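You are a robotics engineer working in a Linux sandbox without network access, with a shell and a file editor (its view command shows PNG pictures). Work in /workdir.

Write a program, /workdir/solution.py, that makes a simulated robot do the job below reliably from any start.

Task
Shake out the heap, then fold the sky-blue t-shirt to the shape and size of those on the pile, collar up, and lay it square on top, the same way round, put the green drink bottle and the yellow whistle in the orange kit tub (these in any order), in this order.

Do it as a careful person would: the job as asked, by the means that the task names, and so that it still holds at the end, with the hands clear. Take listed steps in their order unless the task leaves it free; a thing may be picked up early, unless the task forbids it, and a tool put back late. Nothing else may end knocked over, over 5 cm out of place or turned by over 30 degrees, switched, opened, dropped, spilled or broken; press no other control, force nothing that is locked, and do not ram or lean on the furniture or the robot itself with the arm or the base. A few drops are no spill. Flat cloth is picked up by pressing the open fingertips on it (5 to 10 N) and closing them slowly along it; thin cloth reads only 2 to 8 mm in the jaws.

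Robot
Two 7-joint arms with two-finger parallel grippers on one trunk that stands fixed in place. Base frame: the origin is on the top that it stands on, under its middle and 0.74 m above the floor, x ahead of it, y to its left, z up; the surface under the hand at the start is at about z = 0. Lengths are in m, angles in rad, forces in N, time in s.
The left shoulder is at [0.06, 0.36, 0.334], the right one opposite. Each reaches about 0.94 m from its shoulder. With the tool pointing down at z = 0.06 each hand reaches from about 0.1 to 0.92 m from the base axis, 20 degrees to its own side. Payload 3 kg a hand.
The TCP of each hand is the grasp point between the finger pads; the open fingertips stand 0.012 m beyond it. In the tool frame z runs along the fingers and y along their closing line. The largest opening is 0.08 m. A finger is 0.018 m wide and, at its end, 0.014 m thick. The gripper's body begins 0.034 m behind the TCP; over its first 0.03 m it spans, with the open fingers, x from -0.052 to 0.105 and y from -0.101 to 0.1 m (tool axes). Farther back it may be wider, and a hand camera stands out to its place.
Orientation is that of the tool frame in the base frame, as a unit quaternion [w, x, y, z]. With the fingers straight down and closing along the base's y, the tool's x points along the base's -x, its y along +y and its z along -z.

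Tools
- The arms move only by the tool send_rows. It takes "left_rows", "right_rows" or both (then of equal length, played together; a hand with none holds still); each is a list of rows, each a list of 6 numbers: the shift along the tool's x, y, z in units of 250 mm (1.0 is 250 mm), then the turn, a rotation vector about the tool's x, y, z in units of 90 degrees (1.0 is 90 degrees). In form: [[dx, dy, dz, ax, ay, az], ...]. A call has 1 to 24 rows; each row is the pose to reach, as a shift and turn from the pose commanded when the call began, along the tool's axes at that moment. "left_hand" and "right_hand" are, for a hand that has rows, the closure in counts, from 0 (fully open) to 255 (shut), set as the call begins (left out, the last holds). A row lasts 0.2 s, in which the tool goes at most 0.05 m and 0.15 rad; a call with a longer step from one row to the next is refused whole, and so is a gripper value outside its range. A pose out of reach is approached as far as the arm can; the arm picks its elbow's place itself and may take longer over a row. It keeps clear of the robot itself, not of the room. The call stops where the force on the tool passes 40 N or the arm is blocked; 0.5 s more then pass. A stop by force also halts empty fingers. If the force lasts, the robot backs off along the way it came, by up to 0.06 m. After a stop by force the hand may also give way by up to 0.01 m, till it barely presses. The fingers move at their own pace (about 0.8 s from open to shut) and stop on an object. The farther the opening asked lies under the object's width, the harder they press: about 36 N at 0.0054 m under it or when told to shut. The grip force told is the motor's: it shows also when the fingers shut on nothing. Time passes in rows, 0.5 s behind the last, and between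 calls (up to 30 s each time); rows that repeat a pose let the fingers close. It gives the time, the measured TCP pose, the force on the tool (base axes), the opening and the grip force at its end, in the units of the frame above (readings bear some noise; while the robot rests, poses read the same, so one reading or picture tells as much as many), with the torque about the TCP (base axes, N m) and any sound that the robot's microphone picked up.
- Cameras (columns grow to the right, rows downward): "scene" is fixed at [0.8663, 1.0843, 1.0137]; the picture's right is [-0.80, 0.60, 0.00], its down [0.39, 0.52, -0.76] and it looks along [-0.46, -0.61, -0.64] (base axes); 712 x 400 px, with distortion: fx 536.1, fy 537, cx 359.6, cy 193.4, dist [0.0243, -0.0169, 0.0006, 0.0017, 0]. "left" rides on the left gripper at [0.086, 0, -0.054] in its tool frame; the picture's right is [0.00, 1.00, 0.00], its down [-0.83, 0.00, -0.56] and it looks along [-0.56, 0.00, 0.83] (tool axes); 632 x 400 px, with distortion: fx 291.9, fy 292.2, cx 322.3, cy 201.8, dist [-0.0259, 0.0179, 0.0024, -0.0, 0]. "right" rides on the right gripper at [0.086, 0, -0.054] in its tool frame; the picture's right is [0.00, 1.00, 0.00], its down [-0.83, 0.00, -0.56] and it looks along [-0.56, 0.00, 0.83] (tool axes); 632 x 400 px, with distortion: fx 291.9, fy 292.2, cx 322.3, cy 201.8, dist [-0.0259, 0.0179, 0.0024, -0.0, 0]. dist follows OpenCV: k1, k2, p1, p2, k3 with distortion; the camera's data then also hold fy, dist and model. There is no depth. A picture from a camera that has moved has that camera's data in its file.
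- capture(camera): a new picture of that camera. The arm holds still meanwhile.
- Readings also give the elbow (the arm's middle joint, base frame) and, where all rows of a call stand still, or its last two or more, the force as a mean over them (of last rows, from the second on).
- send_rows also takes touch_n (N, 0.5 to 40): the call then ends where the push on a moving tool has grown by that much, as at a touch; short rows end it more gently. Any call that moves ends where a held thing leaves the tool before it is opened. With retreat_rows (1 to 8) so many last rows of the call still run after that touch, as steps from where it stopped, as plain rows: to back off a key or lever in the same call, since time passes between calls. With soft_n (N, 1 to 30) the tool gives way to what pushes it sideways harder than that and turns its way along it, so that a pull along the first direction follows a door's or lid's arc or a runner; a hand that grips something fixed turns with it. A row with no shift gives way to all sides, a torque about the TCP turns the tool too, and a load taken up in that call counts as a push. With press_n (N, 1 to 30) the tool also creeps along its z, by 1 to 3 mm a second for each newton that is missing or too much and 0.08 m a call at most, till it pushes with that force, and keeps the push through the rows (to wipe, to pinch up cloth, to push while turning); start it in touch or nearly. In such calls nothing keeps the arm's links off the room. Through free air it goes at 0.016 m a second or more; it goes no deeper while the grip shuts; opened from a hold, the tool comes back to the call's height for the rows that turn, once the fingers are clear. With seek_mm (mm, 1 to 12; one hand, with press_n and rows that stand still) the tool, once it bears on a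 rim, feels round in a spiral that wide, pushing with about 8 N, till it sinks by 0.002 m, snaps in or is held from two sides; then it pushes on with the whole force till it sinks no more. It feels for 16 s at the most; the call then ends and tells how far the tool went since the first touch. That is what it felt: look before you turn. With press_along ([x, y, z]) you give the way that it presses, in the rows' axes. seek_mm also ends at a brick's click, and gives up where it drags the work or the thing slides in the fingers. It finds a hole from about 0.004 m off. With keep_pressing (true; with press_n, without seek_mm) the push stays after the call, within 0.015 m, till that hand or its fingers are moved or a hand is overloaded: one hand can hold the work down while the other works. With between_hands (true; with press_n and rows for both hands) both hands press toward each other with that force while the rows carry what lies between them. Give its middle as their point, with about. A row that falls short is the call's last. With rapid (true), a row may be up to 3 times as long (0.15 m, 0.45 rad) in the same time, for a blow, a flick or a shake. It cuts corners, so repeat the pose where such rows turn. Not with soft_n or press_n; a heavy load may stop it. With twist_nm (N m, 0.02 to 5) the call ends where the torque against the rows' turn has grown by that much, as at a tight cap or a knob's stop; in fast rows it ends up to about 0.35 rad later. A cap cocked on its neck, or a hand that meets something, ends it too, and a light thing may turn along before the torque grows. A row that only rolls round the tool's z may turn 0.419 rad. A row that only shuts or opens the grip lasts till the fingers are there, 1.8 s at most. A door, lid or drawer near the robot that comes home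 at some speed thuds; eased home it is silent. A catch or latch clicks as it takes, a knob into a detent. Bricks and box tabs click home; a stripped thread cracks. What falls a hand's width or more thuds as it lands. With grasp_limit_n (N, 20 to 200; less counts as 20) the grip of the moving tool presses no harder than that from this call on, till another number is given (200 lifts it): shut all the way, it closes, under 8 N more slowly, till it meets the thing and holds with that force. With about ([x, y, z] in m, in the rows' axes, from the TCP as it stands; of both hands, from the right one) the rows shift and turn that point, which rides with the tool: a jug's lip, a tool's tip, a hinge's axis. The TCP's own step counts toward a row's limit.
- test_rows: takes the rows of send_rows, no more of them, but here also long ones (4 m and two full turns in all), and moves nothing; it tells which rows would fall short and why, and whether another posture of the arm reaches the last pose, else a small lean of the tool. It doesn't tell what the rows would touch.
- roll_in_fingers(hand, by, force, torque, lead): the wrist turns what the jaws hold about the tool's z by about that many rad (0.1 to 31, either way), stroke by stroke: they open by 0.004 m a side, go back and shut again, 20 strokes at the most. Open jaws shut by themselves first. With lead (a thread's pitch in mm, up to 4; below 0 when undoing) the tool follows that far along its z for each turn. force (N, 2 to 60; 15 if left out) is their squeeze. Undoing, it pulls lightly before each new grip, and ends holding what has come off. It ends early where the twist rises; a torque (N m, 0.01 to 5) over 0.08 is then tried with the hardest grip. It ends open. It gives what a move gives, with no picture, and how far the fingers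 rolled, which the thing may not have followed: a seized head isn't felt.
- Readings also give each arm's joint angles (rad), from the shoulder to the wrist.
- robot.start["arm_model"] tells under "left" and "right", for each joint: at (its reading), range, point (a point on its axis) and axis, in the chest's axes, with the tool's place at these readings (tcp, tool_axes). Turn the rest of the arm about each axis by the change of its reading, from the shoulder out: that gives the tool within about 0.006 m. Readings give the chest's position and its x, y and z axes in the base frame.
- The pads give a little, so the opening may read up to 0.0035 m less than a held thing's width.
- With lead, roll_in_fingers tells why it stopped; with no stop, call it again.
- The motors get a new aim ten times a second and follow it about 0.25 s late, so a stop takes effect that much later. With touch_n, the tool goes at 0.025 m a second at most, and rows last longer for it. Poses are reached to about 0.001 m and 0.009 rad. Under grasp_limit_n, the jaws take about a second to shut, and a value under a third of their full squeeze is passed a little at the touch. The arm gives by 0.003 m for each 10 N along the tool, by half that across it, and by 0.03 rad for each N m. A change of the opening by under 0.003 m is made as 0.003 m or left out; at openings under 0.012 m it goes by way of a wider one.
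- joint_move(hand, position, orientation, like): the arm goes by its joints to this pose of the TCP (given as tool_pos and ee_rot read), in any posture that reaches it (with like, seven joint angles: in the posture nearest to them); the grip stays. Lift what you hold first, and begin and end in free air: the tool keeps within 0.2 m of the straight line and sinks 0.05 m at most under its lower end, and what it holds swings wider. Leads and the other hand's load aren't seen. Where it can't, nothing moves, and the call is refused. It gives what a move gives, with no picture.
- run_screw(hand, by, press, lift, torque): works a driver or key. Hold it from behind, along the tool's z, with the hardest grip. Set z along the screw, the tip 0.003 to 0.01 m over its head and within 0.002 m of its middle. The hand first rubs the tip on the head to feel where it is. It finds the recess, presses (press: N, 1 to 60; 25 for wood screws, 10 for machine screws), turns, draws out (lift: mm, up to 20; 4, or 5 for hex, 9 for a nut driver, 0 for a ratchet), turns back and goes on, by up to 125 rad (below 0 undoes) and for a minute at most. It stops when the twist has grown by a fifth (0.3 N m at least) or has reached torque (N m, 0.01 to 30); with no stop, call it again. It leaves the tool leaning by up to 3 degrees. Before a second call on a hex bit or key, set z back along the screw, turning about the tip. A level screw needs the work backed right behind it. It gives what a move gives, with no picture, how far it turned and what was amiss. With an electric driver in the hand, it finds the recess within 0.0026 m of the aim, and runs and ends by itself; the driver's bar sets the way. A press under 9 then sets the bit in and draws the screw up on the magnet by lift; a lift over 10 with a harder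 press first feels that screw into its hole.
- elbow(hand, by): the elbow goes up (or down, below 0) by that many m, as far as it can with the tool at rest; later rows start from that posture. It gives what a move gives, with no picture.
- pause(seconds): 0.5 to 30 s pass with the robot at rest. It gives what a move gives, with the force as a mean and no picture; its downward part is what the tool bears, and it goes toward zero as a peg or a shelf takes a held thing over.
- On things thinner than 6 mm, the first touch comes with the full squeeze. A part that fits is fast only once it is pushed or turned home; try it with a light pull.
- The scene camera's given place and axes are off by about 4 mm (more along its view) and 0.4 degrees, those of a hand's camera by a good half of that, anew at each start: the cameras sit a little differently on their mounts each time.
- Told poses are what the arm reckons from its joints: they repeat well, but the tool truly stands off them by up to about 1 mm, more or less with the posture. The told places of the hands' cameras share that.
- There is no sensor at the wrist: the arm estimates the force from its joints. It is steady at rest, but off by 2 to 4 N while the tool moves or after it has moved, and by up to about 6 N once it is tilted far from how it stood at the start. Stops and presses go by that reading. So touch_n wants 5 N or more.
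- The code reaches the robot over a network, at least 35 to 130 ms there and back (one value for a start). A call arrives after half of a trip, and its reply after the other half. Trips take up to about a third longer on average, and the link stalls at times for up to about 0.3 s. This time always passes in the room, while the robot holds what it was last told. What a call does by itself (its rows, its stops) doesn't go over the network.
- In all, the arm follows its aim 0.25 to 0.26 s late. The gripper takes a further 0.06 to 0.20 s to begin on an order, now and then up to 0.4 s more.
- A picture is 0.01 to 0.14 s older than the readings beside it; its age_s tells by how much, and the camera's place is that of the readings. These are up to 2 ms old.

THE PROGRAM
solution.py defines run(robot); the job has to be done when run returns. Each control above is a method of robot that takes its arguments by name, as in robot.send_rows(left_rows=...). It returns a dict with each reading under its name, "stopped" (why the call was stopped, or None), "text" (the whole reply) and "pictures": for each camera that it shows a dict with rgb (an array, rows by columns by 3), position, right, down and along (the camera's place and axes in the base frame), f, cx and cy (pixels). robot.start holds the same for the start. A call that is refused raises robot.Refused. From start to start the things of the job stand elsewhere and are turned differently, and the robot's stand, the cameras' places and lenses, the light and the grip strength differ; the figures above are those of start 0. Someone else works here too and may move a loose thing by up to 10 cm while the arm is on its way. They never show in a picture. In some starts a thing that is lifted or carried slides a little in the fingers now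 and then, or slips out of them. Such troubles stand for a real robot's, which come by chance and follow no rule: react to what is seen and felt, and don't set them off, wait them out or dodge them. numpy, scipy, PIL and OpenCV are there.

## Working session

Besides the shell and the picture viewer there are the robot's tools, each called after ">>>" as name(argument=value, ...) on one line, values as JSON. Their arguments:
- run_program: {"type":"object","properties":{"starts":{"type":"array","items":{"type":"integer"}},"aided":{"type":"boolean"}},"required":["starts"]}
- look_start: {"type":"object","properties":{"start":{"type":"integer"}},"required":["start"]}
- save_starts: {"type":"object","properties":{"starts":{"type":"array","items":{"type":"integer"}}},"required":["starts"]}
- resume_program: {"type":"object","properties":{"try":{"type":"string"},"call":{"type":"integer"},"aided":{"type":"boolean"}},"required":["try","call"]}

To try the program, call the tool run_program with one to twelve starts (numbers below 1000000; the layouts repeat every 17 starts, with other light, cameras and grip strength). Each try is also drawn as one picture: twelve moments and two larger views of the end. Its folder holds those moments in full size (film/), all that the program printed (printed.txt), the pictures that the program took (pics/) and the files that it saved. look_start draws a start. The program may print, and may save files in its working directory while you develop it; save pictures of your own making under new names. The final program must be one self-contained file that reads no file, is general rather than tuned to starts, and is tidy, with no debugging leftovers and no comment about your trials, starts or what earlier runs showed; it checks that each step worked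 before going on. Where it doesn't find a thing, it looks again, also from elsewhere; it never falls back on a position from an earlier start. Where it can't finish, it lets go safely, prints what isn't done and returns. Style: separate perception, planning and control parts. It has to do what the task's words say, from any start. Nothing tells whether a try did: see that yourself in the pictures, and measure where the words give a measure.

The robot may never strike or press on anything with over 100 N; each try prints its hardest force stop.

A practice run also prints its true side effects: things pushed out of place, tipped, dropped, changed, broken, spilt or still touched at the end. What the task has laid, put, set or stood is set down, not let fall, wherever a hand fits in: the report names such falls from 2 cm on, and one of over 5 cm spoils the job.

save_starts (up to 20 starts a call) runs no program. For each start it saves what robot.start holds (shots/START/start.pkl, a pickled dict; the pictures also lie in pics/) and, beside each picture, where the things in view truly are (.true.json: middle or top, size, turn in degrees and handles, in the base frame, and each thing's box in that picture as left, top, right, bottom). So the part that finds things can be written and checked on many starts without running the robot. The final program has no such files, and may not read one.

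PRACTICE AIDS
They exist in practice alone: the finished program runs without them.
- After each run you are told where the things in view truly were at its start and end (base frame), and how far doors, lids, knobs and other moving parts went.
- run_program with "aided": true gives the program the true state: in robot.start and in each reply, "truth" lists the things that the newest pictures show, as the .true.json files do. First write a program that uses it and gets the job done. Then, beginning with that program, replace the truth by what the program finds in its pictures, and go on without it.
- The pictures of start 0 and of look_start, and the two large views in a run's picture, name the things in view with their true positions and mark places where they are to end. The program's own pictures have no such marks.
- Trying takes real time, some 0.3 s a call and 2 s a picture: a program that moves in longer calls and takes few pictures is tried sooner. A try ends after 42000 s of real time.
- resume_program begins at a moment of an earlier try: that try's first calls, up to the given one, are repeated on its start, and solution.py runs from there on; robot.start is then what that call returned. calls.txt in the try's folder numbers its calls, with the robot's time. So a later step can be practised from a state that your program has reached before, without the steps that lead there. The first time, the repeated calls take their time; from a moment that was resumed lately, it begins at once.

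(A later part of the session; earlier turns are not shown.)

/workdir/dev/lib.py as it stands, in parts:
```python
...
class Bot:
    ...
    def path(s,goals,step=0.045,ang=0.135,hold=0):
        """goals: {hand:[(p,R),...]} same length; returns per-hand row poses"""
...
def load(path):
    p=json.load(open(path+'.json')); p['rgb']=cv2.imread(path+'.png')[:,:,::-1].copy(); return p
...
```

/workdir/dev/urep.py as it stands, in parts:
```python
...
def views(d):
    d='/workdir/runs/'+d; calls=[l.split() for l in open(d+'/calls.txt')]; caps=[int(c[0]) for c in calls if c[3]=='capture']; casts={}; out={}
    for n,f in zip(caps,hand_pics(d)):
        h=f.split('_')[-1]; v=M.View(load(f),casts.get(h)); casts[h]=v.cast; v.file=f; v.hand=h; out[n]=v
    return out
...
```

>>> run_program(starts=[1012,1013,1014,1015,1016,1017,1018,1019,1020,1021,1022,1023])

```text
start 1012: the program ran to its end; ended at 295 s after 155 calls; force stops 0; side effects: none; picture: runs/021_start1012/film.png
truly, at the start (base frame, m): sky-blue t-shirt middle [0.317, -0.449, 0.032], its own corners (two of the hem, then the upper outer ends) [[0.299, -0.372, 0.001], [0.319, -0.442, 0.001], [0.228, -0.514, 0.001], [0.383, -0.383, 0.001]], the middle of its top edge [0.308, -0.536, 0.005], 20% lying open; green drink bottle middle [0.52, 0.175, 0.027], turned 4.0 degrees; tub top [0.563, 0.36, 0.012], turned 90.0 degrees; yellow whistle middle [0.416, 0.462, 0.01], turned -99.0 degrees; orange kit tub middle [0.563, 0.36, 0.033], turned 90.0 degrees; football kit board middle [0.52, 0.36, 0.004], turned 90.0 degrees; folded white t-shirt middle [0.593, -0.33, 0.039], turned 94.0 degrees; folded blue t-shirt middle [0.592, -0.335, 0.018], turned 92.0 degrees; shirt board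 middle [0.596, -0.333, 0.004], turned 93.0 degrees
truly, at the end (base frame, m): sky-blue t-shirt middle [0.599, -0.322, 0.064], its own corners (two of the hem, then the upper outer ends) [[0.521, -0.344, 0.063], [0.518, -0.296, 0.068], [0.54, -0.271, 0.061], [0.576, -0.383, 0.058]], the middle of its top edge [0.497, -0.34, 0.051], 27% lying open; green drink bottle middle [0.56, 0.366, 0.039], turned -158.0 degrees; yellow whistle middle [0.59, 0.407, 0.022], turned 169.0 degrees

start 1013: the program ran to its end; ended at 349 s after 180 calls; force stops 2, the hardest at 40 N; side effects: none; picture: runs/021_start1013/film.png
truly, at the start (base frame, m): sky-blue t-shirt middle [0.263, -0.51, 0.032], its own corners (two of the hem, then the upper outer ends) [[0.281, -0.433, 0.001], [0.268, -0.505, 0.001], [0.155, -0.531, 0.001], [0.352, -0.479, 0.001]], the middle of its top edge [0.218, -0.585, 0.005], 20% lying open; green drink bottle middle [0.408, 0.211, 0.078], turned 86.0 degrees; tub top [0.529, 0.253, 0.012], turned 86.0 degrees; yellow whistle middle [0.429, 0.363, 0.011], turned -129.0 degrees; orange kit tub middle [0.529, 0.253, 0.033], turned 86.0 degrees; football kit board middle [0.486, 0.256, 0.004], turned 86.0 degrees; folded white t-shirt middle [0.54, -0.451, 0.039], turned 93.0 degrees; folded blue t-shirt middle [0.54, -0.456, 0.018], turned 90.0 degrees; shirt board middle [0.543, -0.454, 0.004], turned 92.0 degrees
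truly, at the end (base frame, m): sky-blue t-shirt middle [0.55, -0.456, 0.064], its own corners (two of the hem, then the upper outer ends) [[0.469, -0.493, 0.061], [0.48, -0.424, 0.061], [0.506, -0.362, 0.068], [0.54, -0.523, 0.063]], the middle of its top edge [0.436, -0.463, 0.051], 28% lying open; green drink bottle middle [0.536, 0.226, 0.082], turned 101.0 degrees; tub top [0.526, 0.254, 0.012], turned 87.0 degrees; yellow whistle middle [0.515, 0.299, 0.022], turned 165.0 degrees

start 1014: the program ran to its end; ended at 312 s after 159 calls; force stops 0; side effects: none; picture: runs/021_start1014/film.png
truly, at the start (base frame, m): sky-blue t-shirt middle [0.274, -0.459, 0.032], its own corners (two of the hem, then the upper outer ends) [[0.27, -0.38, 0.001], [0.278, -0.452, 0.001], [0.176, -0.509, 0.001], [0.351, -0.404, 0.001]], the middle of its top edge [0.252, -0.543, 0.005], 20% lying open; green drink bottle middle [0.442, 0.204, 0.07], turned 81.0 degrees; tub top [0.517, 0.366, 0.012], turned 89.0 degrees; yellow whistle middle [0.406, 0.439, 0.018], turned 15.0 degrees; orange kit tub middle [0.517, 0.366, 0.033], turned 89.0 degrees; football kit board middle [0.474, 0.367, 0.004], turned 89.0 degrees; folded white t-shirt middle [0.55, -0.374, 0.039], turned 94.0 degrees; folded blue t-shirt middle [0.549, -0.38, 0.018], turned 92.0 degrees; shirt board middle [0.553, -0.377, 0.004], turned 93.0 degrees
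truly, at the end (base frame, m): sky-blue t-shirt middle [0.559, -0.373, 0.063], its own corners (two of the hem, then the upper outer ends) [[0.486, -0.391, 0.057], [0.476, -0.352, 0.058], [0.481, -0.298, 0.055], [0.526, -0.364, 0.062]], the middle of its top edge [0.448, -0.386, 0.051], 28% lying open; green drink bottle middle [0.515, 0.338, 0.082], turned 67.0 degrees; tub top [0.514, 0.367, 0.012], turned 90.0 degrees; yellow whistle middle [0.5, 0.411, 0.022], turned 163.0 degrees

start 1015: the program ran to its end; ended at 298 s after 153 calls; force stops 1, the hardest at 47 N; side effects: none; picture: runs/021_start1015/film.png
truly, at the start (base frame, m): sky-blue t-shirt middle [0.513, -0.086, 0.032], its own corners (two of the hem, then the upper outer ends) [[0.434, -0.09, 0.001], [0.506, -0.081, 0.001], [0.562, -0.184, 0.001], [0.458, -0.009, 0.001]], the middle of its top edge [0.597, -0.108, 0.005], 20% lying open; green drink bottle middle [0.497, 0.11, 0.07], turned -9.0 degrees; tub top [0.563, 0.26, 0.012], turned 90.0 degrees; yellow whistle middle [0.413, 0.352, 0.015], turned -60.0 degrees; orange kit tub middle [0.563, 0.26, 0.033], turned 90.0 degrees; football kit board middle [0.52, 0.26, 0.004], turned 90.0 degrees
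truly, at the end (base frame, m): sky-blue t-shirt middle [0.569, -0.487, 0.063], its own corners (two of the hem, then the upper outer ends) [[0.518, -0.553, 0.053], [0.491, -0.486, 0.059], [0.496, -0.46, 0.058], [0.514, -0.51, 0.065]], the middle of its top edge [0.477, -0.567, 0.051], 29% lying open; green drink bottle middle [0.571, 0.234, 0.082], turned 21.0 degrees; tub top [0.563, 0.26, 0.012], turned 90.0 degrees; yellow whistle middle [0.554, 0.303, 0.022], turned 159.0 degrees

start 1016: the program ran to its end; ended at 1039 s after 488 calls; force stops 0; side effects: none; picture: runs/021_start1016/film.png
truly, at the start (base frame, m): sky-blue t-shirt middle [0.513, -0.036, 0.032], its own corners (two of the hem, then the upper outer ends) [[0.434, -0.04, 0.001], [0.506, -0.031, 0.001], [0.562, -0.134, 0.001], [0.458, 0.041, 0.001]], the middle of its top edge [0.597, -0.058, 0.005], 20% lying open; green drink bottle middle [0.445, 0.26, 0.078], turned 90.0 degrees; tub top [0.563, 0.31, 0.012], turned 90.0 degrees; yellow whistle middle [0.462, 0.336, 0.018], turned -141.0 degrees; orange kit tub middle [0.563, 0.31, 0.033], turned 90.0 degrees; football kit board middle [0.52, 0.31, 0.004], turned 90.0 degrees
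truly, at the end (base frame, m): sky-blue t-shirt middle [0.571, -0.373, 0.063], its own corners (two of the hem, then the upper outer ends) [[0.493, -0.422, 0.061], [0.493, -0.385, 0.063], [0.502, -0.336, 0.065], [0.513, -0.363, 0.074]], the middle of its top edge [0.47, -0.413, 0.051], 27% lying open; green drink bottle middle [0.585, 0.279, 0.082], turned 75.0 degrees; tub top [0.577, 0.303, 0.012], turned 98.0 degrees; yellow whistle middle [0.559, 0.351, 0.022], turned 171.0 degrees
Starting on the shirt again, as the shoulders are not square
Starting on the shirt again, as it is not of the pile's size

start 1017: the program ran to its end; ended at 236 s after 133 calls; force stops 0; side effects: none; picture: runs/021_start1017/film.png
truly, at the start (base frame, m): sky-blue t-shirt middle [0.513, 0.064, 0.032], its own corners (two of the hem, then the upper outer ends) [[0.434, 0.06, 0.001], [0.506, 0.069, 0.001], [0.562, -0.034, 0.001], [0.458, 0.141, 0.001]], the middle of its top edge [0.597, 0.042, 0.005], 20% lying open; green drink bottle middle [0.457, 0.246, 0.07], turned -156.0 degrees; tub top [0.572, 0.409, 0.012], turned 93.0 degrees; yellow whistle middle [0.396, 0.474, 0.012], turned 140.0 degrees; football kit board middle [0.529, 0.407, 0.004], turned 93.0 degrees; orange kit tub middle [0.572, 0.409, 0.033], turned 93.0 degrees
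truly, at the end (base frame, m): sky-blue t-shirt middle [0.591, -0.34, 0.065], its own corners (two of the hem, then the upper outer ends) [[0.539, -0.375, 0.059], [0.52, -0.31, 0.059], [0.535, -0.294, 0.071], [0.542, -0.377, 0.076]], the middle of its top edge [0.471, -0.362, 0.051], 28% lying open; green drink bottle middle [0.575, 0.379, 0.082], turned -155.0 degrees; tub top [0.572, 0.409, 0.012], turned 93.0 degrees; yellow whistle middle [0.553, 0.442, 0.024], turned -90.0 degrees

start 1018: the program ran to its end; ended at 385 s after 259 calls; force stops 0; side effects: kt whistle was dropped, not set down; yellow whistle was let fall 6 cm into its place; picture: runs/021_start1018/film.png
truly, at the start (base frame, m): sky-blue t-shirt middle [0.308, 0.635, 0.032], its own corners (two of the hem, then the upper outer ends) [[0.312, 0.556, 0.001], [0.304, 0.628, 0.001], [0.407, 0.684, 0.001], [0.231, 0.581, 0.001]], the middle of its top edge [0.331, 0.719, 0.005], 21% lying open; green drink bottle middle [0.205, -0.109, 0.078], turned -85.0 degrees; tub top [0.092, -0.168, 0.012], turned -85.0 degrees; yellow whistle middle [0.217, -0.243, 0.018], turned -50.0 degrees
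truly, at the end (base frame, m): sky-blue t-shirt middle [0.044, 0.587, 0.064], its own corners (two of the hem, then the upper outer ends) [[0.13, 0.627, 0.061], [0.122, 0.578, 0.061], [0.087, 0.508, 0.062], [0.033, 0.678, 0.059]], the middle of its top edge [0.156, 0.608, 0.051], 27% lying open; green drink bottle middle [0.357, -0.509, 0.07], turned -176.0 degrees; tub top [0.091, -0.168, 0.012], turned -85.0 degrees; yellow whistle middle [0.201, -0.287, 0.01], turned 147.0 degrees
Not done, since the whistle cannot be found: the bottle and the whistle are not both in the tub

start 1019: the program ran to its end; ended at 245 s after 134 calls; force stops 0; side effects: none; picture: runs/021_start1019/film.png
truly, at the start (base frame, m): sky-blue t-shirt middle [0.507, -0.054, 0.032], its own corners (two of the hem, then the upper outer ends) [[0.586, -0.05, 0.001], [0.514, -0.059, 0.001], [0.458, 0.044, 0.001], [0.562, -0.131, 0.001]], the middle of its top edge [0.423, -0.032, 0.005], 21% lying open; green drink bottle middle [0.461, 0.264, 0.078], turned 90.0 degrees; tub top [0.579, 0.314, 0.012], turned 90.0 degrees; yellow whistle middle [0.481, 0.358, 0.018], turned -77.0 degrees; orange kit tub middle [0.579, 0.314, 0.033], turned 90.0 degrees; football kit board middle [0.536, 0.314, 0.004], turned 90.0 degrees
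truly, at the end (base frame, m): sky-blue t-shirt middle [0.514, -0.394, 0.063], its own corners (two of the hem, then the upper outer ends) [[0.429, -0.388, 0.07], [0.44, -0.356, 0.06], [0.498, -0.331, 0.065], [0.483, -0.445, 0.063]], the middle of its top edge [0.403, -0.377, 0.051], 27% lying open; green drink bottle middle [0.57, 0.341, 0.082], turned 75.0 degrees; tub top [0.579, 0.314, 0.012], turned 90.0 degrees; yellow whistle middle [0.586, 0.267, 0.022], turned -34.0 degrees

start 1020: the program ran to its end; ended at 326 s after 170 calls; force stops 0; side effects: none; picture: runs/021_start1020/film.png
truly, at the start (base frame, m): sky-blue t-shirt middle [0.371, 0.65, 0.032], its own corners (two of the hem, then the upper outer ends) [[0.368, 0.57, 0.001], [0.367, 0.643, 0.001], [0.474, 0.69, 0.001], [0.29, 0.602, 0.001]], the middle of its top edge [0.402, 0.731, 0.005], 21% lying open; green drink bottle middle [0.243, 0.091, 0.07], turned 150.0 degrees; tub top [0.137, -0.11, 0.012], turned -90.0 degrees; yellow whistle middle [0.251, -0.194, 0.018], turned -34.0 degrees
truly, at the end (base frame, m): sky-blue t-shirt middle [0.097, 0.57, 0.064], its own corners (two of the hem, then the upper outer ends) [[0.18, 0.61, 0.064], [0.183, 0.554, 0.065], [0.145, 0.525, 0.059], [0.121, 0.641, 0.061]], the middle of its top edge [0.202, 0.578, 0.051], 27% lying open; green drink bottle middle [0.16, -0.06, 0.082], turned 120.0 degrees; tub top [0.165, -0.09, 0.012], turned -89.0 degrees; yellow whistle middle [0.179, -0.134, 0.022], turned -16.0 degrees

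start 1021: the program ran to its end; ended at 245 s after 133 calls; force stops 0; side effects: none; picture: runs/021_start1021/film.png
truly, at the start (base frame, m): sky-blue t-shirt middle [0.513, 0.064, 0.032], its own corners (two of the hem, then the upper outer ends) [[0.434, 0.06, 0.001], [0.506, 0.069, 0.001], [0.562, -0.034, 0.001], [0.458, 0.141, 0.001]], the middle of its top edge [0.597, 0.042, 0.005], 20% lying open; green drink bottle middle [0.471, 0.221, 0.027], turned -172.0 degrees; tub top [0.563, 0.415, 0.012], turned 94.0 degrees; yellow whistle middle [0.443, 0.469, 0.018], turned 155.0 degrees; orange kit tub middle [0.563, 0.415, 0.033], turned 94.0 degrees; football kit board middle [0.52, 0.412, 0.004], turned 94.0 degrees
truly, at the end (base frame, m): sky-blue t-shirt middle [0.576, -0.306, 0.064], its own corners (two of the hem, then the upper outer ends) [[0.519, -0.345, 0.066], [0.504, -0.313, 0.064], [0.545, -0.267, 0.069], [0.572, -0.344, 0.065]], the middle of its top edge [0.468, -0.331, 0.051], 27% lying open; green drink bottle middle [0.564, 0.426, 0.039], turned -18.0 degrees; tub top [0.56, 0.416, 0.012], turned 95.0 degrees; yellow whistle middle [0.536, 0.455, 0.022], turned 161.0 degrees

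start 1022: the program ran to its end; ended at 420 s after 196 calls; force stops 2, the hardest at 40 N; side effects: none; picture: runs/021_start1022/film.png
truly, at the start (base frame, m): sky-blue t-shirt middle [0.513, -0.086, 0.032], its own corners (two of the hem, then the upper outer ends) [[0.434, -0.09, 0.001], [0.506, -0.081, 0.001], [0.562, -0.184, 0.001], [0.458, -0.009, 0.001]], the middle of its top edge [0.597, -0.108, 0.005], 20% lying open; green drink bottle middle [0.466, 0.195, 0.078], turned 94.0 degrees; tub top [0.579, 0.254, 0.012], turned 94.0 degrees; yellow whistle middle [0.428, 0.3, 0.019], turned 99.0 degrees; orange kit tub middle [0.579, 0.254, 0.033], turned 94.0 degrees; football kit board middle [0.537, 0.251, 0.004], turned 94.0 degrees
truly, at the end (base frame, m): sky-blue t-shirt middle [0.468, -0.472, 0.063], its own corners (two of the hem, then the upper outer ends) [[0.399, -0.511, 0.061], [0.393, -0.468, 0.064], [0.421, -0.427, 0.06], [0.431, -0.513, 0.058]], the middle of its top edge [0.361, -0.476, 0.051], 26% lying open; green drink bottle middle [0.569, 0.266, 0.082], turned 80.0 degrees; tub top [0.572, 0.24, 0.012], turned 99.0 degrees; yellow whistle middle [0.558, 0.189, 0.022], turned -7.0 degrees

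start 1023: the program ran to its end; ended at 730 s after 340 calls; force stops 0; side effects: none; picture: runs/021_start1023/film.png
truly, at the start (base frame, m): sky-blue t-shirt middle [0.507, -0.054, 0.032], its own corners (two of the hem, then the upper outer ends) [[0.586, -0.05, 0.001], [0.514, -0.059, 0.001], [0.458, 0.044, 0.001], [0.562, -0.131, 0.001]], the middle of its top edge [0.423, -0.032, 0.005], 21% lying open; green drink bottle middle [0.449, 0.261, 0.078], turned 91.0 degrees; tub top [0.565, 0.314, 0.012], turned 91.0 degrees; yellow whistle middle [0.44, 0.371, 0.018], turned -141.0 degrees; orange kit tub middle [0.565, 0.314, 0.033], turned 91.0 degrees; football kit board middle [0.522, 0.313, 0.004], turned 91.0 degrees; folded white t-shirt middle [0.548, -0.375, 0.039], turned 109.0 degrees
truly, at the end (base frame, m): sky-blue t-shirt middle [0.562, -0.37, 0.064], its own corners (two of the hem, then the upper outer ends) [[0.493, -0.433, 0.059], [0.478, -0.366, 0.065], [0.505, -0.333, 0.063], [0.55, -0.435, 0.062]], the middle of its top edge [0.462, -0.416, 0.051], 27% lying open; green drink bottle middle [0.565, 0.288, 0.082], turned 77.0 degrees; tub top [0.563, 0.315, 0.012], turned 92.0 degrees; yellow whistle middle [0.549, 0.36, 0.022], turned 165.0 degrees
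Starting on the shirt again, as a part of it sticks out
```

```bash
cd /workdir; python3 dev/uverd.py 021 | cut -c1-200; cat runs/021_start1018/printed.txt; cat dev/uverd.py | head -40
```

```text
1012 104 edges [-4.  5. -3.  1.] size [ 2. -4.] pile [188. 227.] over 6 None
1013 109 edges [ 5. -4. 12. -0.] size [6. 2.] pile [187. 227.] over 13 None
1014 110 edges [10.  2. 16.  4.] size [ 6. -3.] pile [187. 227.] over 6 None
1015 105 edges [10. -6. 21.  4.] size [7. 4.] pile [186. 224.] over 8 None
1016 421 edges [ 7. -2. 10. -4.] size [ 2. -2.] pile [189. 228.] over 7 None
1017 90 edges [-4. -4. -3.  2.] size [-2.  6.] pile [188. 226.] over 8 None
1018 107 edges [4. 3. 3. 1.] size [-1. -1.] pile [186. 225.] over 6 None
1019 84 edges [ 2.  2.  4. -1.] size [ 1. -2.] pile [186. 224.] over 7 None
1020 110 edges [-6.  1.  2.  1.] size [ 9. -1.] pile [189. 226.] over 9 None
1021 91 edges [-5. -3. -2. -2.] size [3. 0.] pile [186. 224.] over 8 None
1022 147 edges [-2. -1. -7. -0.] size [-6. -1.] pile [187. 225.] over 8 None
1023 87 edges [-11.  -3.  13.   2.] size [22.  3.] pile [187. 226.] over 20 a part of it sticks out
1023 293 edges [ 3.  5. -1.  2.] size [-7. -0.] pile [187. 226.] over 4 None
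Not done, since the whistle cannot be found: the bottle and the whistle are not both in the tub
"""Unaided runs: replay the stack verdicts."""
import sys; sys.path.insert(0,'/workdir/dev')
from useq import *
import main as M
ims=[]
for d in sorted(sum((glob.glob(f'/workdir/runs/{r}*') for r in sys.argv[1:]),[])):
    calls=[l.split() for l in open(d+'/calls.txt')]; caps=[(int(c[0]),float(c[1])) for c in calls if c[3]=='capture']; casts={}; pile=None; seq=[]
    for (n,t),f in zip(caps,hand_pics(d)):
        p=load(f); h=f.split('_')[-1]; v=M.View(p,casts.get(h)); casts[h]=v.cast; z=p['position'][2]
        c=on_plane(p,[[322,175]])[0][:2]
        if abs(z-0.45)<0.01:
            b=blue(p)
            if b is None or abs(b[0][0]-320)>90:
                r=M.find_pile(v,c)
                if r is not None and M.norm(r.frame.origin-c)<0.12: pile=r; seq=['pile']
            elif seq==['pile','pack'] or seq==['pile','pack','pack']:
                s=M.find_shirt(v,pile.frame.origin,M.PILE_TOP+0.012); seq=[]
                e=np.percentile(pile.frame.local(s.outline),[1.5,98.5],axis=0); box=M.bounding_box(s,pile.frame.angle)
                print(d[-4:],n,'edges',np.round(1000*(e-[-pile.size/2,pile.size/2])).ravel(),'size',np.round(1000*(box.size-pile.size)),'pile',np.round(1000*pile.size),'over %.0f'%(1000*M.overhang(s,box.frame)),M.stack_fault(s,pile))
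                ims+=[tile(*pack,0.36,260),tile(n,t,f,z,0.36,260)]
        elif abs(z-0.42)<0.01 and seq and blue(p) is not None and abs(blue(p)[0][0]-320)<90: seq.append('pack'); pack=(n,t,f,z)
while len(ims)%6: ims.append(ims[0]*0)
cv2.imwrite('/workdir/viz/a.png',grid(ims,6))
```

View /workdir/runs/021_start1018/film.png

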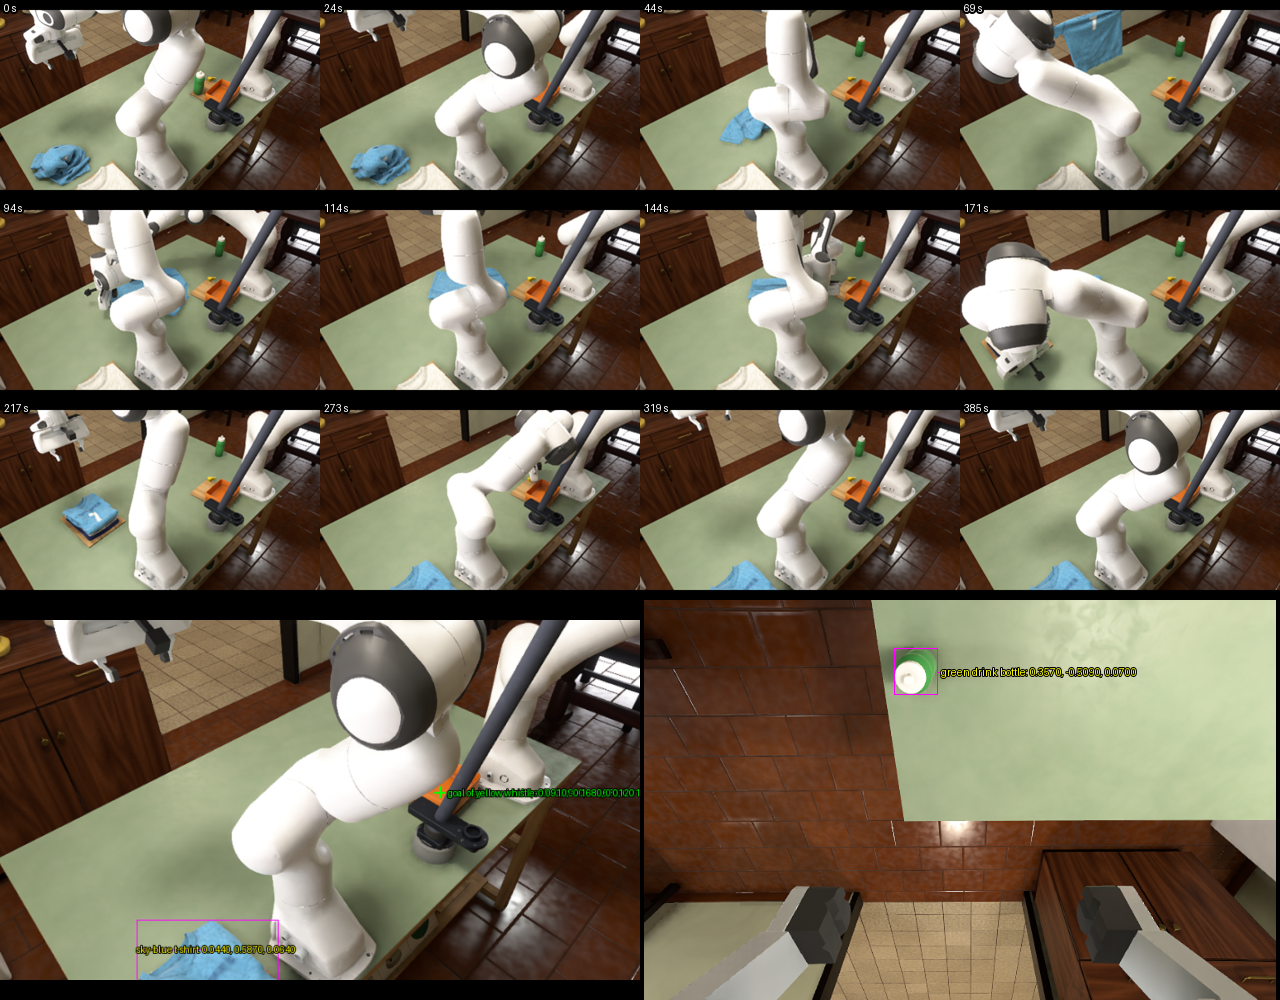

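```bash
cd /workdir; cp viz/a.png viz/stacks021.png; awk '$2>250 && $2<300' runs/021_start1018/calls.txt | cut -c1-220; ls runs/021_start1018/ runs/021_start1018/film; ls runs/021_start1018/pics | grep png | tail -60 | tr '\n' ' '
```

```text
119 250.4 s send_rows
120 250.5 s capture
121 252.7 s send_rows
122 252.8 s capture
123 252.8 s capture
124 254.4 s send_rows
125 254.5 s capture
126 255.9 s send_rows
127 256.0 s capture
128 258.1 s send_rows
129 258.2 s capture
130 258.3 s capture
131 259.7 s send_rows
132 259.8 s capture
133 262.0 s send_rows
134 262.1 s test_rows
135 264.8 s send_rows
136 264.9 s capture
137 265.8 s send_rows
138 269.9 s send_rows
139 270.9 s send_rows
140 272.6 s send_rows
141 274.4 s send_rows
142 275.4 s send_rows
143 276.3 s send_rows
144 280.4 s joint_move
145 281.8 s send_rows
146 281.9 s capture
147 281.9 s capture
148 283.4 s send_rows
149 283.5 s capture
150 284.9 s send_rows
151 285.0 s capture
152 286.4 s send_rows
153 286.4 s capture
154 286.5 s capture
155 288.0 s send_rows
156 288.1 s capture
157 289.7 s send_rows
158 289.8 s capture
159 289.8 s capture
160 291.3 s send_rows
161 291.4 s capture
162 292.8 s send_rows
163 292.8 s capture
164 292.9 s capture
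165 294.4 s send_rows
166 294.4 s capture
167 295.9 s send_rows
168 295.9 s capture
169 296.0 s capture
170 297.5 s send_rows
171 297.6 s capture
172 299.7 s send_rows
173 299.7 s test_rows
runs/021_start1018/:
calls.txt
film
film.png
pics
printed.txt
solution.py

runs/021_start1018/film:
00_0s.png
01_24s.png
02_44s.png
03_69s.png
04_94s.png
05_114s.png
06_144s.png
07_171s.png
08_217s.png
09_273s.png
10_319s.png
11_385s.png
151_left.png 153_left.png 154_right.png 156_right.png 158_right.png 161_left.png 162_right.png 164_right.png 168_left.png 179_left.png 180_right.png 182_right.png 184_right.png 186_left.png 187_right.png 190_right.png 192_left.png 193_right.png 195_right.png 197_left.png 198_right.png 200_right.png 202_left.png 203_right.png 205_right.png 209_left.png 218_left.png 219_right.png 221_right.png 223_right.png 225_left.png 227_right.png 229_right.png 231_left.png 232_right.png 234_right.png 236_left.png 237_right.png 239_right.png 241_left.png 242_right.png 244_right.png 255_left.png 268_left.png 269_right.png 271_right.png 273_right.png 275_left.png 276_right.png 278_left.png 279_right.png 281_right.png 284_left.png 285_right.png 287_right.png 289_left.png 290_right.png 292_left.png 293_right.png 295_right.png 
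```

View /workdir/viz/stacks021.png

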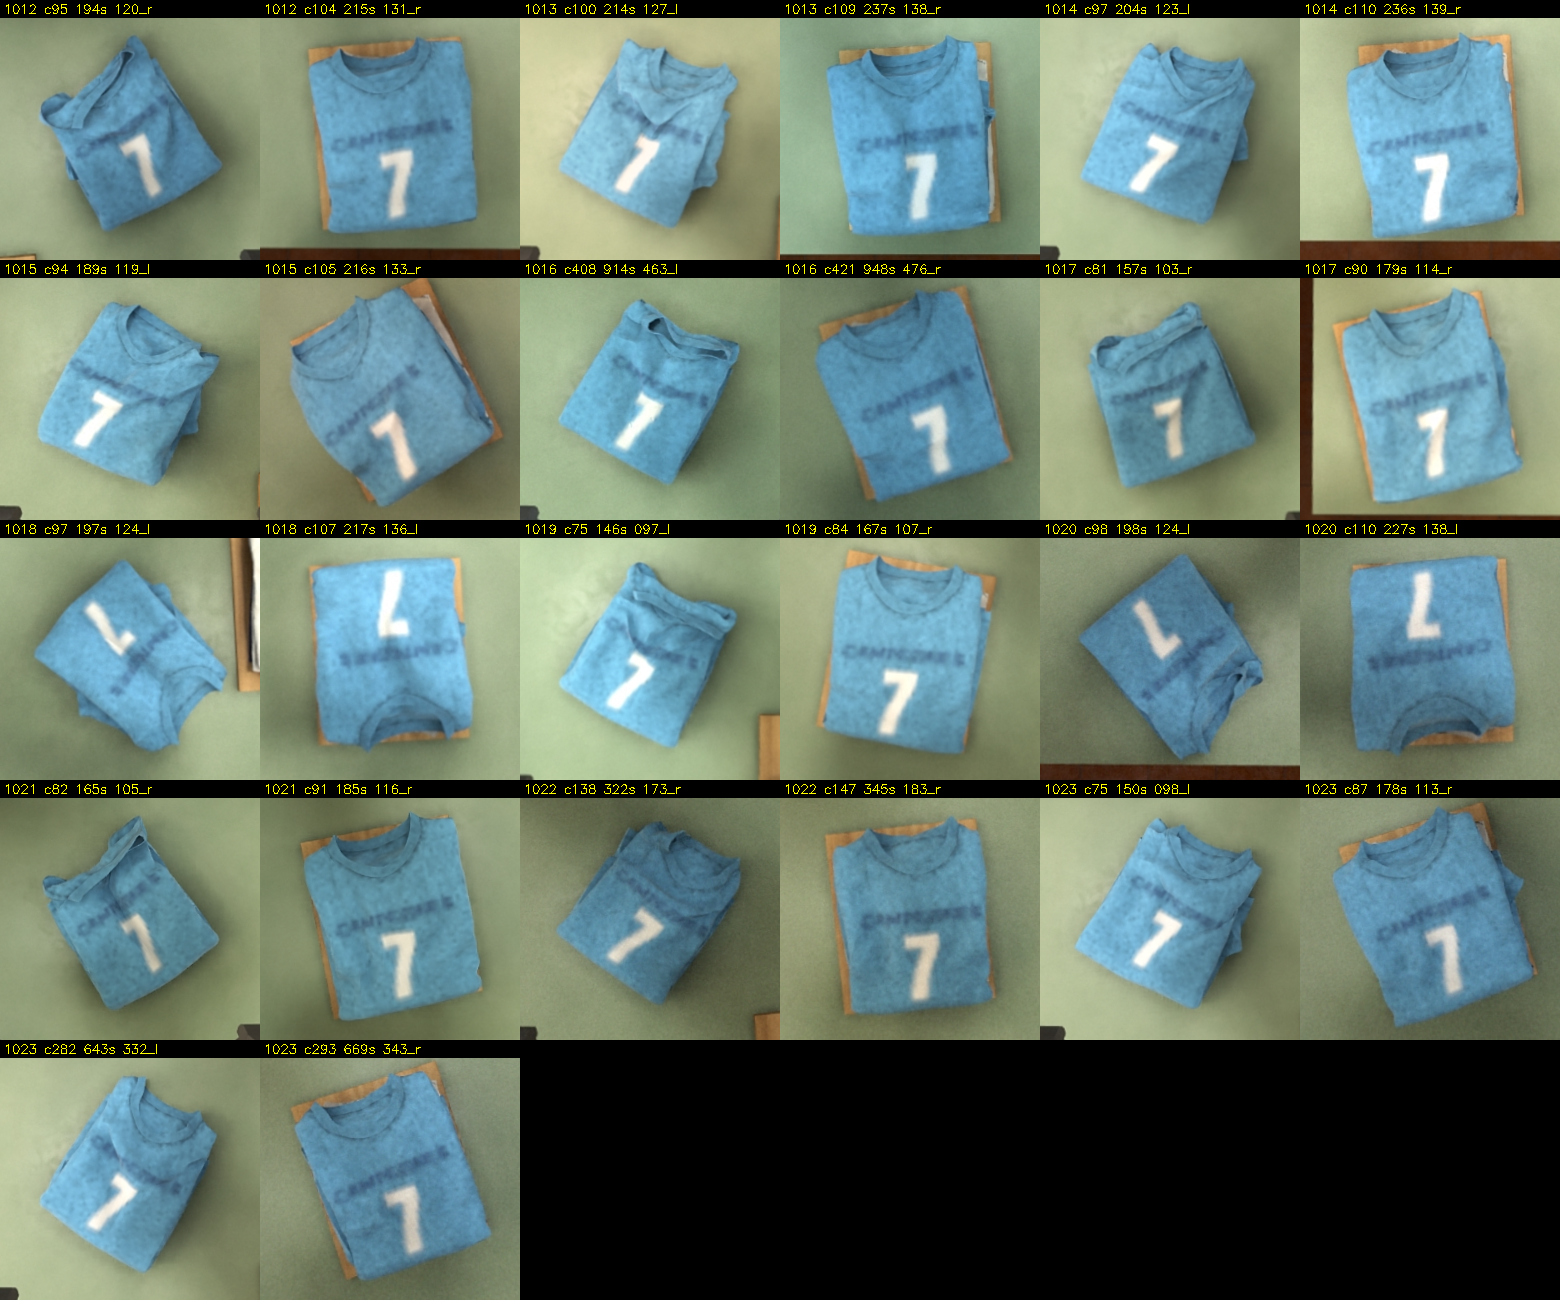

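```bash
cd /workdir; awk '$2>=299' runs/021_start1018/calls.txt | awk '{printf "%s:%s:%s ",$1,$2,$4}'; python3 - <<'EOF'
import cv2,numpy as np,json
d='/workdir/runs/021_start1018/pics/'
names='164_right 168_left 182_right 184_right 190_right 205_right 209_left 221_right 223_right 225_left 227_right 234_right'.split()
ims=[]
for n in names:
    im=cv2.imread(d+n+'.png'); j=json.load(open(d+n+'.json'))
    im=cv2.resize(im,(474,300)); cv2.putText(im,n+' '+str(np.round(j.get('position',j.get('pos',[0])),2)),(4,14),0,0.45,(0,255,255),1); ims.append(im)
cv2.imwrite('/workdir/viz/a.png',np.vstack([np.hstack(ims[i:i+3]) for i in range(0,12,3)]))
EOF
```

```text
172:299.7:send_rows 173:299.7:test_rows 174:302.5:send_rows 175:302.5:capture 176:303.3:send_rows 177:307.2:send_rows 178:308.1:send_rows 179:309.5:send_rows 180:310.6:send_rows 181:311.6:send_rows 182:314.5:send_rows 183:314.6:capture 184:314.6:capture 185:316.3:send_rows 186:316.3:capture 187:317.8:send_rows 188:317.8:capture 189:319.2:send_rows 190:319.3:capture 191:319.4:capture 192:320.8:send_rows 193:320.9:capture 194:322.9:send_rows 195:323.0:capture 196:323.1:capture 197:324.6:send_rows 198:324.8:capture 199:326.2:send_rows 200:326.3:capture 201:326.4:capture 202:327.9:send_rows 203:328.0:capture 204:329.4:send_rows 205:329.4:capture 206:329.5:capture 207:331.0:send_rows 208:331.1:capture 209:333.3:send_rows 210:333.4:test_rows 211:333.4:test_rows 212:333.5:test_rows 213:333.6:test_rows 214:333.7:test_rows 215:333.7:test_rows 216:333.9:test_rows 217:336.5:send_rows 218:336.6:capture 219:337.3:send_rows 220:342.7:send_rows 221:343.5:send_rows 222:344.9:send_rows 223:349.8:send_rows 224:353.0:send_rows 225:354.3:send_rows 226:355.2:send_rows 227:356.0:send_rows 228:359.9:joint_move 229:361.2:send_rows 230:361.3:capture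 231:361.3:capture 232:363.6:send_rows 233:363.6:capture 234:365.0:send_rows 235:365.1:capture 236:367.2:send_rows 237:367.3:capture 238:367.4:capture 239:369.6:send_rows 240:369.6:capture 241:369.7:capture 242:371.9:send_rows 243:372.0:capture 244:373.4:send_rows 245:373.5:capture 246:373.5:capture 247:375.0:send_rows 248:375.1:capture 249:377.3:send_rows 250:377.3:capture 251:377.4:capture 252:379.0:send_rows 253:379.1:capture 254:379.1:capture 255:380.8:send_rows 256:380.9:capture 257:382.3:send_rows 258:383.2:send_rows 259:384.7:send_rows 
```

View /workdir/viz/a.png

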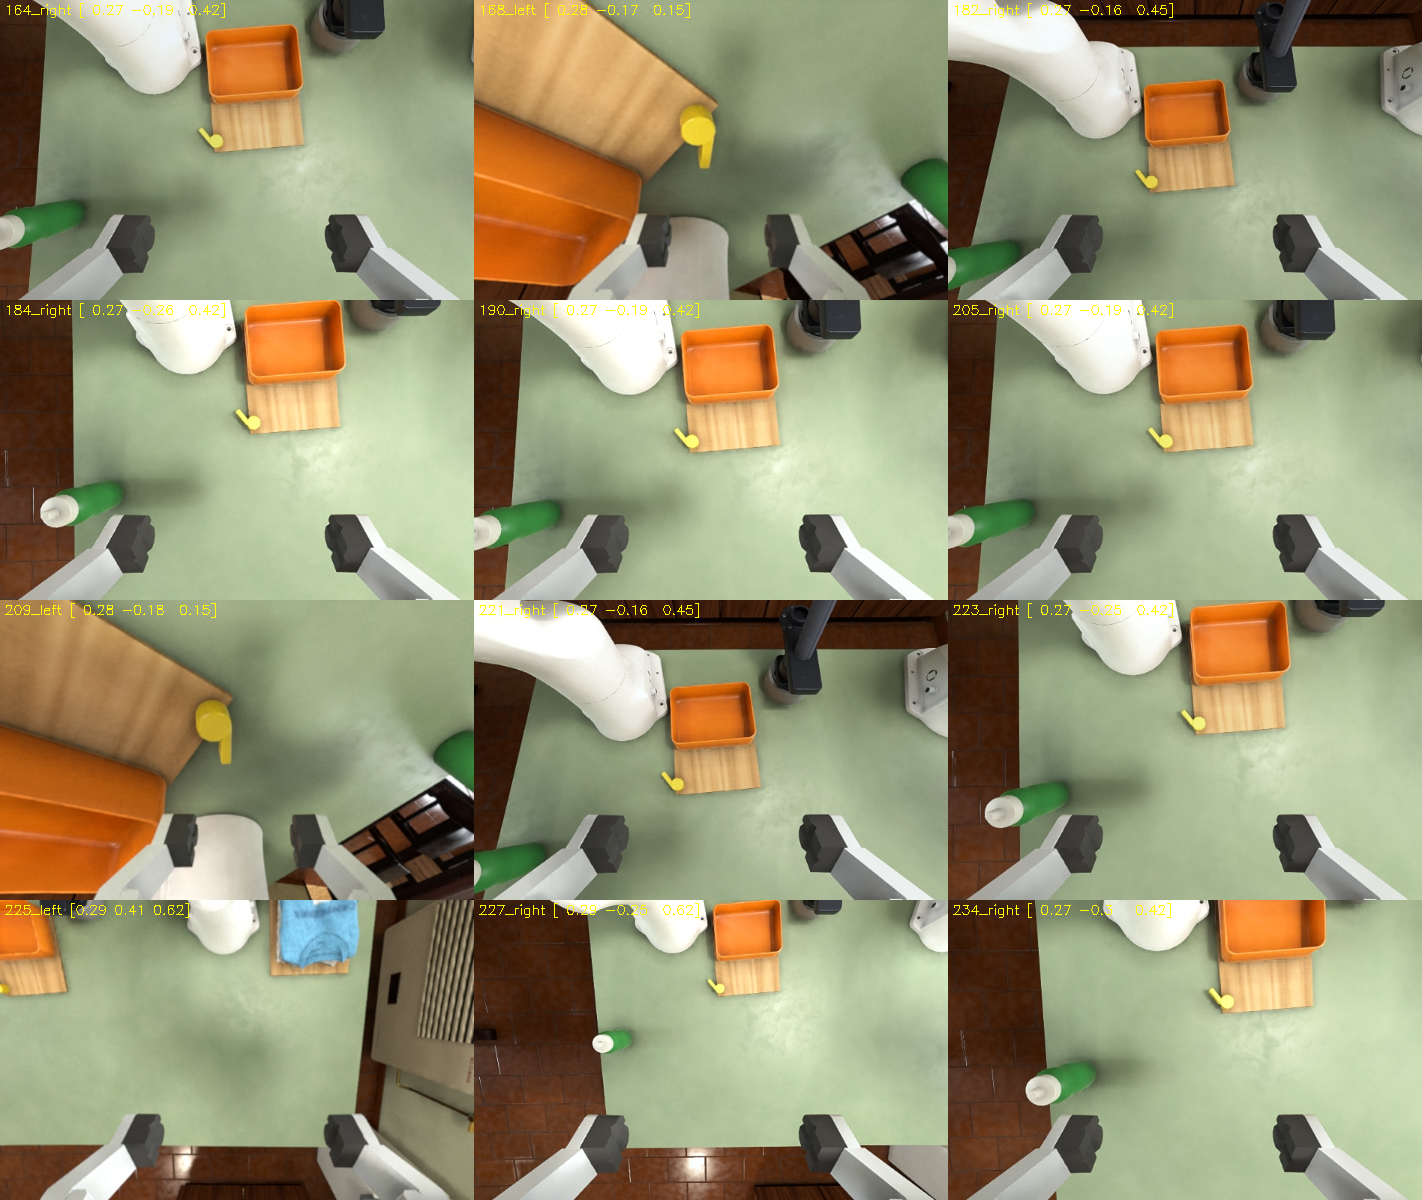

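```bash
cd /workdir; cat dev/urep.py; cat dev/spy.py | head -60; python3 - <<'EOF'
import sys; sys.path.insert(0,'/workdir/dev')
from urep import *
import main as M
V=views('021_start1018')
print(type(V),len(V), V[0] if isinstance(V,list) else list(V)[:3])
EOF
```

```text
import sys; sys.path.insert(0,'/workdir/dev')
from useq import *
import main as M
np.set_printoptions(precision=3,suppress=True,linewidth=200)
def views(d):
    d='/workdir/runs/'+d; calls=[l.split() for l in open(d+'/calls.txt')]; caps=[int(c[0]) for c in calls if c[3]=='capture']; casts={}; out={}
    for n,f in zip(caps,hand_pics(d)):
        h=f.split('_')[-1]; v=M.View(load(f),casts.get(h)); casts[h]=v.cast; v.file=f; v.hand=h; out[n]=v
    return out
def table_at(V,n):
    s=[k for k in V if k<=n and abs(V[k].origin[2]-.62)<.005 and V[k].hand=='right' and k-1 in V]
    return M.TableMap([V[s[-1]-1],V[s[-1]]])
"""Practice harness: logs every call, with the true state when there is one."""
import sys,time,os,re,traceback,inspect,pickle
import numpy as np
np.set_printoptions(precision=3,suppress=True,linewidth=200)
def start_no(): return int(re.search(r'start(\d+)',os.getcwd()).group(1))
LIMIT=[None]
class Spy:
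    def __init__(s,robot,limit=None):
        s.r=robot; s.start=robot.start; s.Refused=robot.Refused; s.n=0; s.t0=time.time(); s.truth={}; s.shown=None; s.limit=limit; s.hist=[]; s.calls=[('start',{},{k:v for k,v in robot.start.items() if k not in ('pictures','truth')})]
        s.see(robot.start)
    def see(s,r):
        for t in r.get('truth') or []: s.truth[t['name']]=t
    def __getattr__(s,name):
        f=getattr(s.r,name)
        def call(**kw):
            who='/'.join(fr.function for fr in inspect.stack(0)[1:6][::-1] if fr.function not in ('move','go','<lambda>','<listcomp>','inspect','_search','run','_over'))
            if LIMIT[0] and time.time()-s.t0>LIMIT[0]: raise TimeoutError('practice time limit')
            r=f(**kw); s.n+=1; s.see(r); s.calls.append((name,kw,{k:v for k,v in r.items() if k not in ('pictures','truth')})); pickle.dump(s.calls,open('calls.pkl','wb'))
            if name=='capture': print(f'[{s.n}] capture {kw["camera"]} {who}')
            elif 'left_tool_pos' in r:
                hs=[h for h in ('left','right') if h+'_rows' in kw or kw.get('hand')==h]
                print(f"[{s.n}] {who} t={r['t']} real={time.time()-s.t0:.0f} "+' '.join(f"{h[0].upper()}={np.array(r[h+'_tool_pos'])} F={np.round(r[h+'_force']).astype(int)} g={r[h+'_finger_gap']} q={' '.join('%.1f'%v for v in r[h+'_joint angles'][:3])}" for h in hs)+(f" STOP={r['stopped']}" if r['stopped'] else '')+(' '+name if name!='send_rows' else ''))
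                extra=[x for x in r['text'].split('\n') if x and not x.startswith(('left_','right_','chest','t:','left joints','right joints','taken'))]
                if extra and not r['stopped']: print('     ',[e[:200] for e in extra])
            else: print(f'[{s.n}] {name}',r['text'][:200])
            sh=s.truth.get('sky-blue t-shirt')
            if sh:
                line='h0 %s h1 %s s2 %s s3 %s n %s open %s top %s'%(*sh['own_corners'],sh.get('neck'),sh['lies_open'],sh['top_z'])
                if line!=s.shown and name!='capture': print('        ',line); s.shown=line
            if name=='capture': s.hist.append((s.n,dict(s.truth))); pickle.dump(s.hist,open('truth.pkl','wb'))
            return r
        return call
def logged(f):
    def run(robot):
        out=sys.stdout; sys.stdout=open('log.txt','w',buffering=1)
        try: f(Spy(robot)); msg='ok'
        except Exception: traceback.print_exc(file=sys.stdout); msg=traceback.format_exc()[-200:]
        sys.stdout=out; print(msg)
    return run
def tell(obj,name,fmt=lambda r:r):
    f=getattr(obj,name)
    def g(*a,**k):
        r=f(*a,**k); print('  >>',name,None if r is None else fmt(r)); return r
    setattr(obj,name,g)
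<class 'dict'> 80 [2, 3, 5]
```

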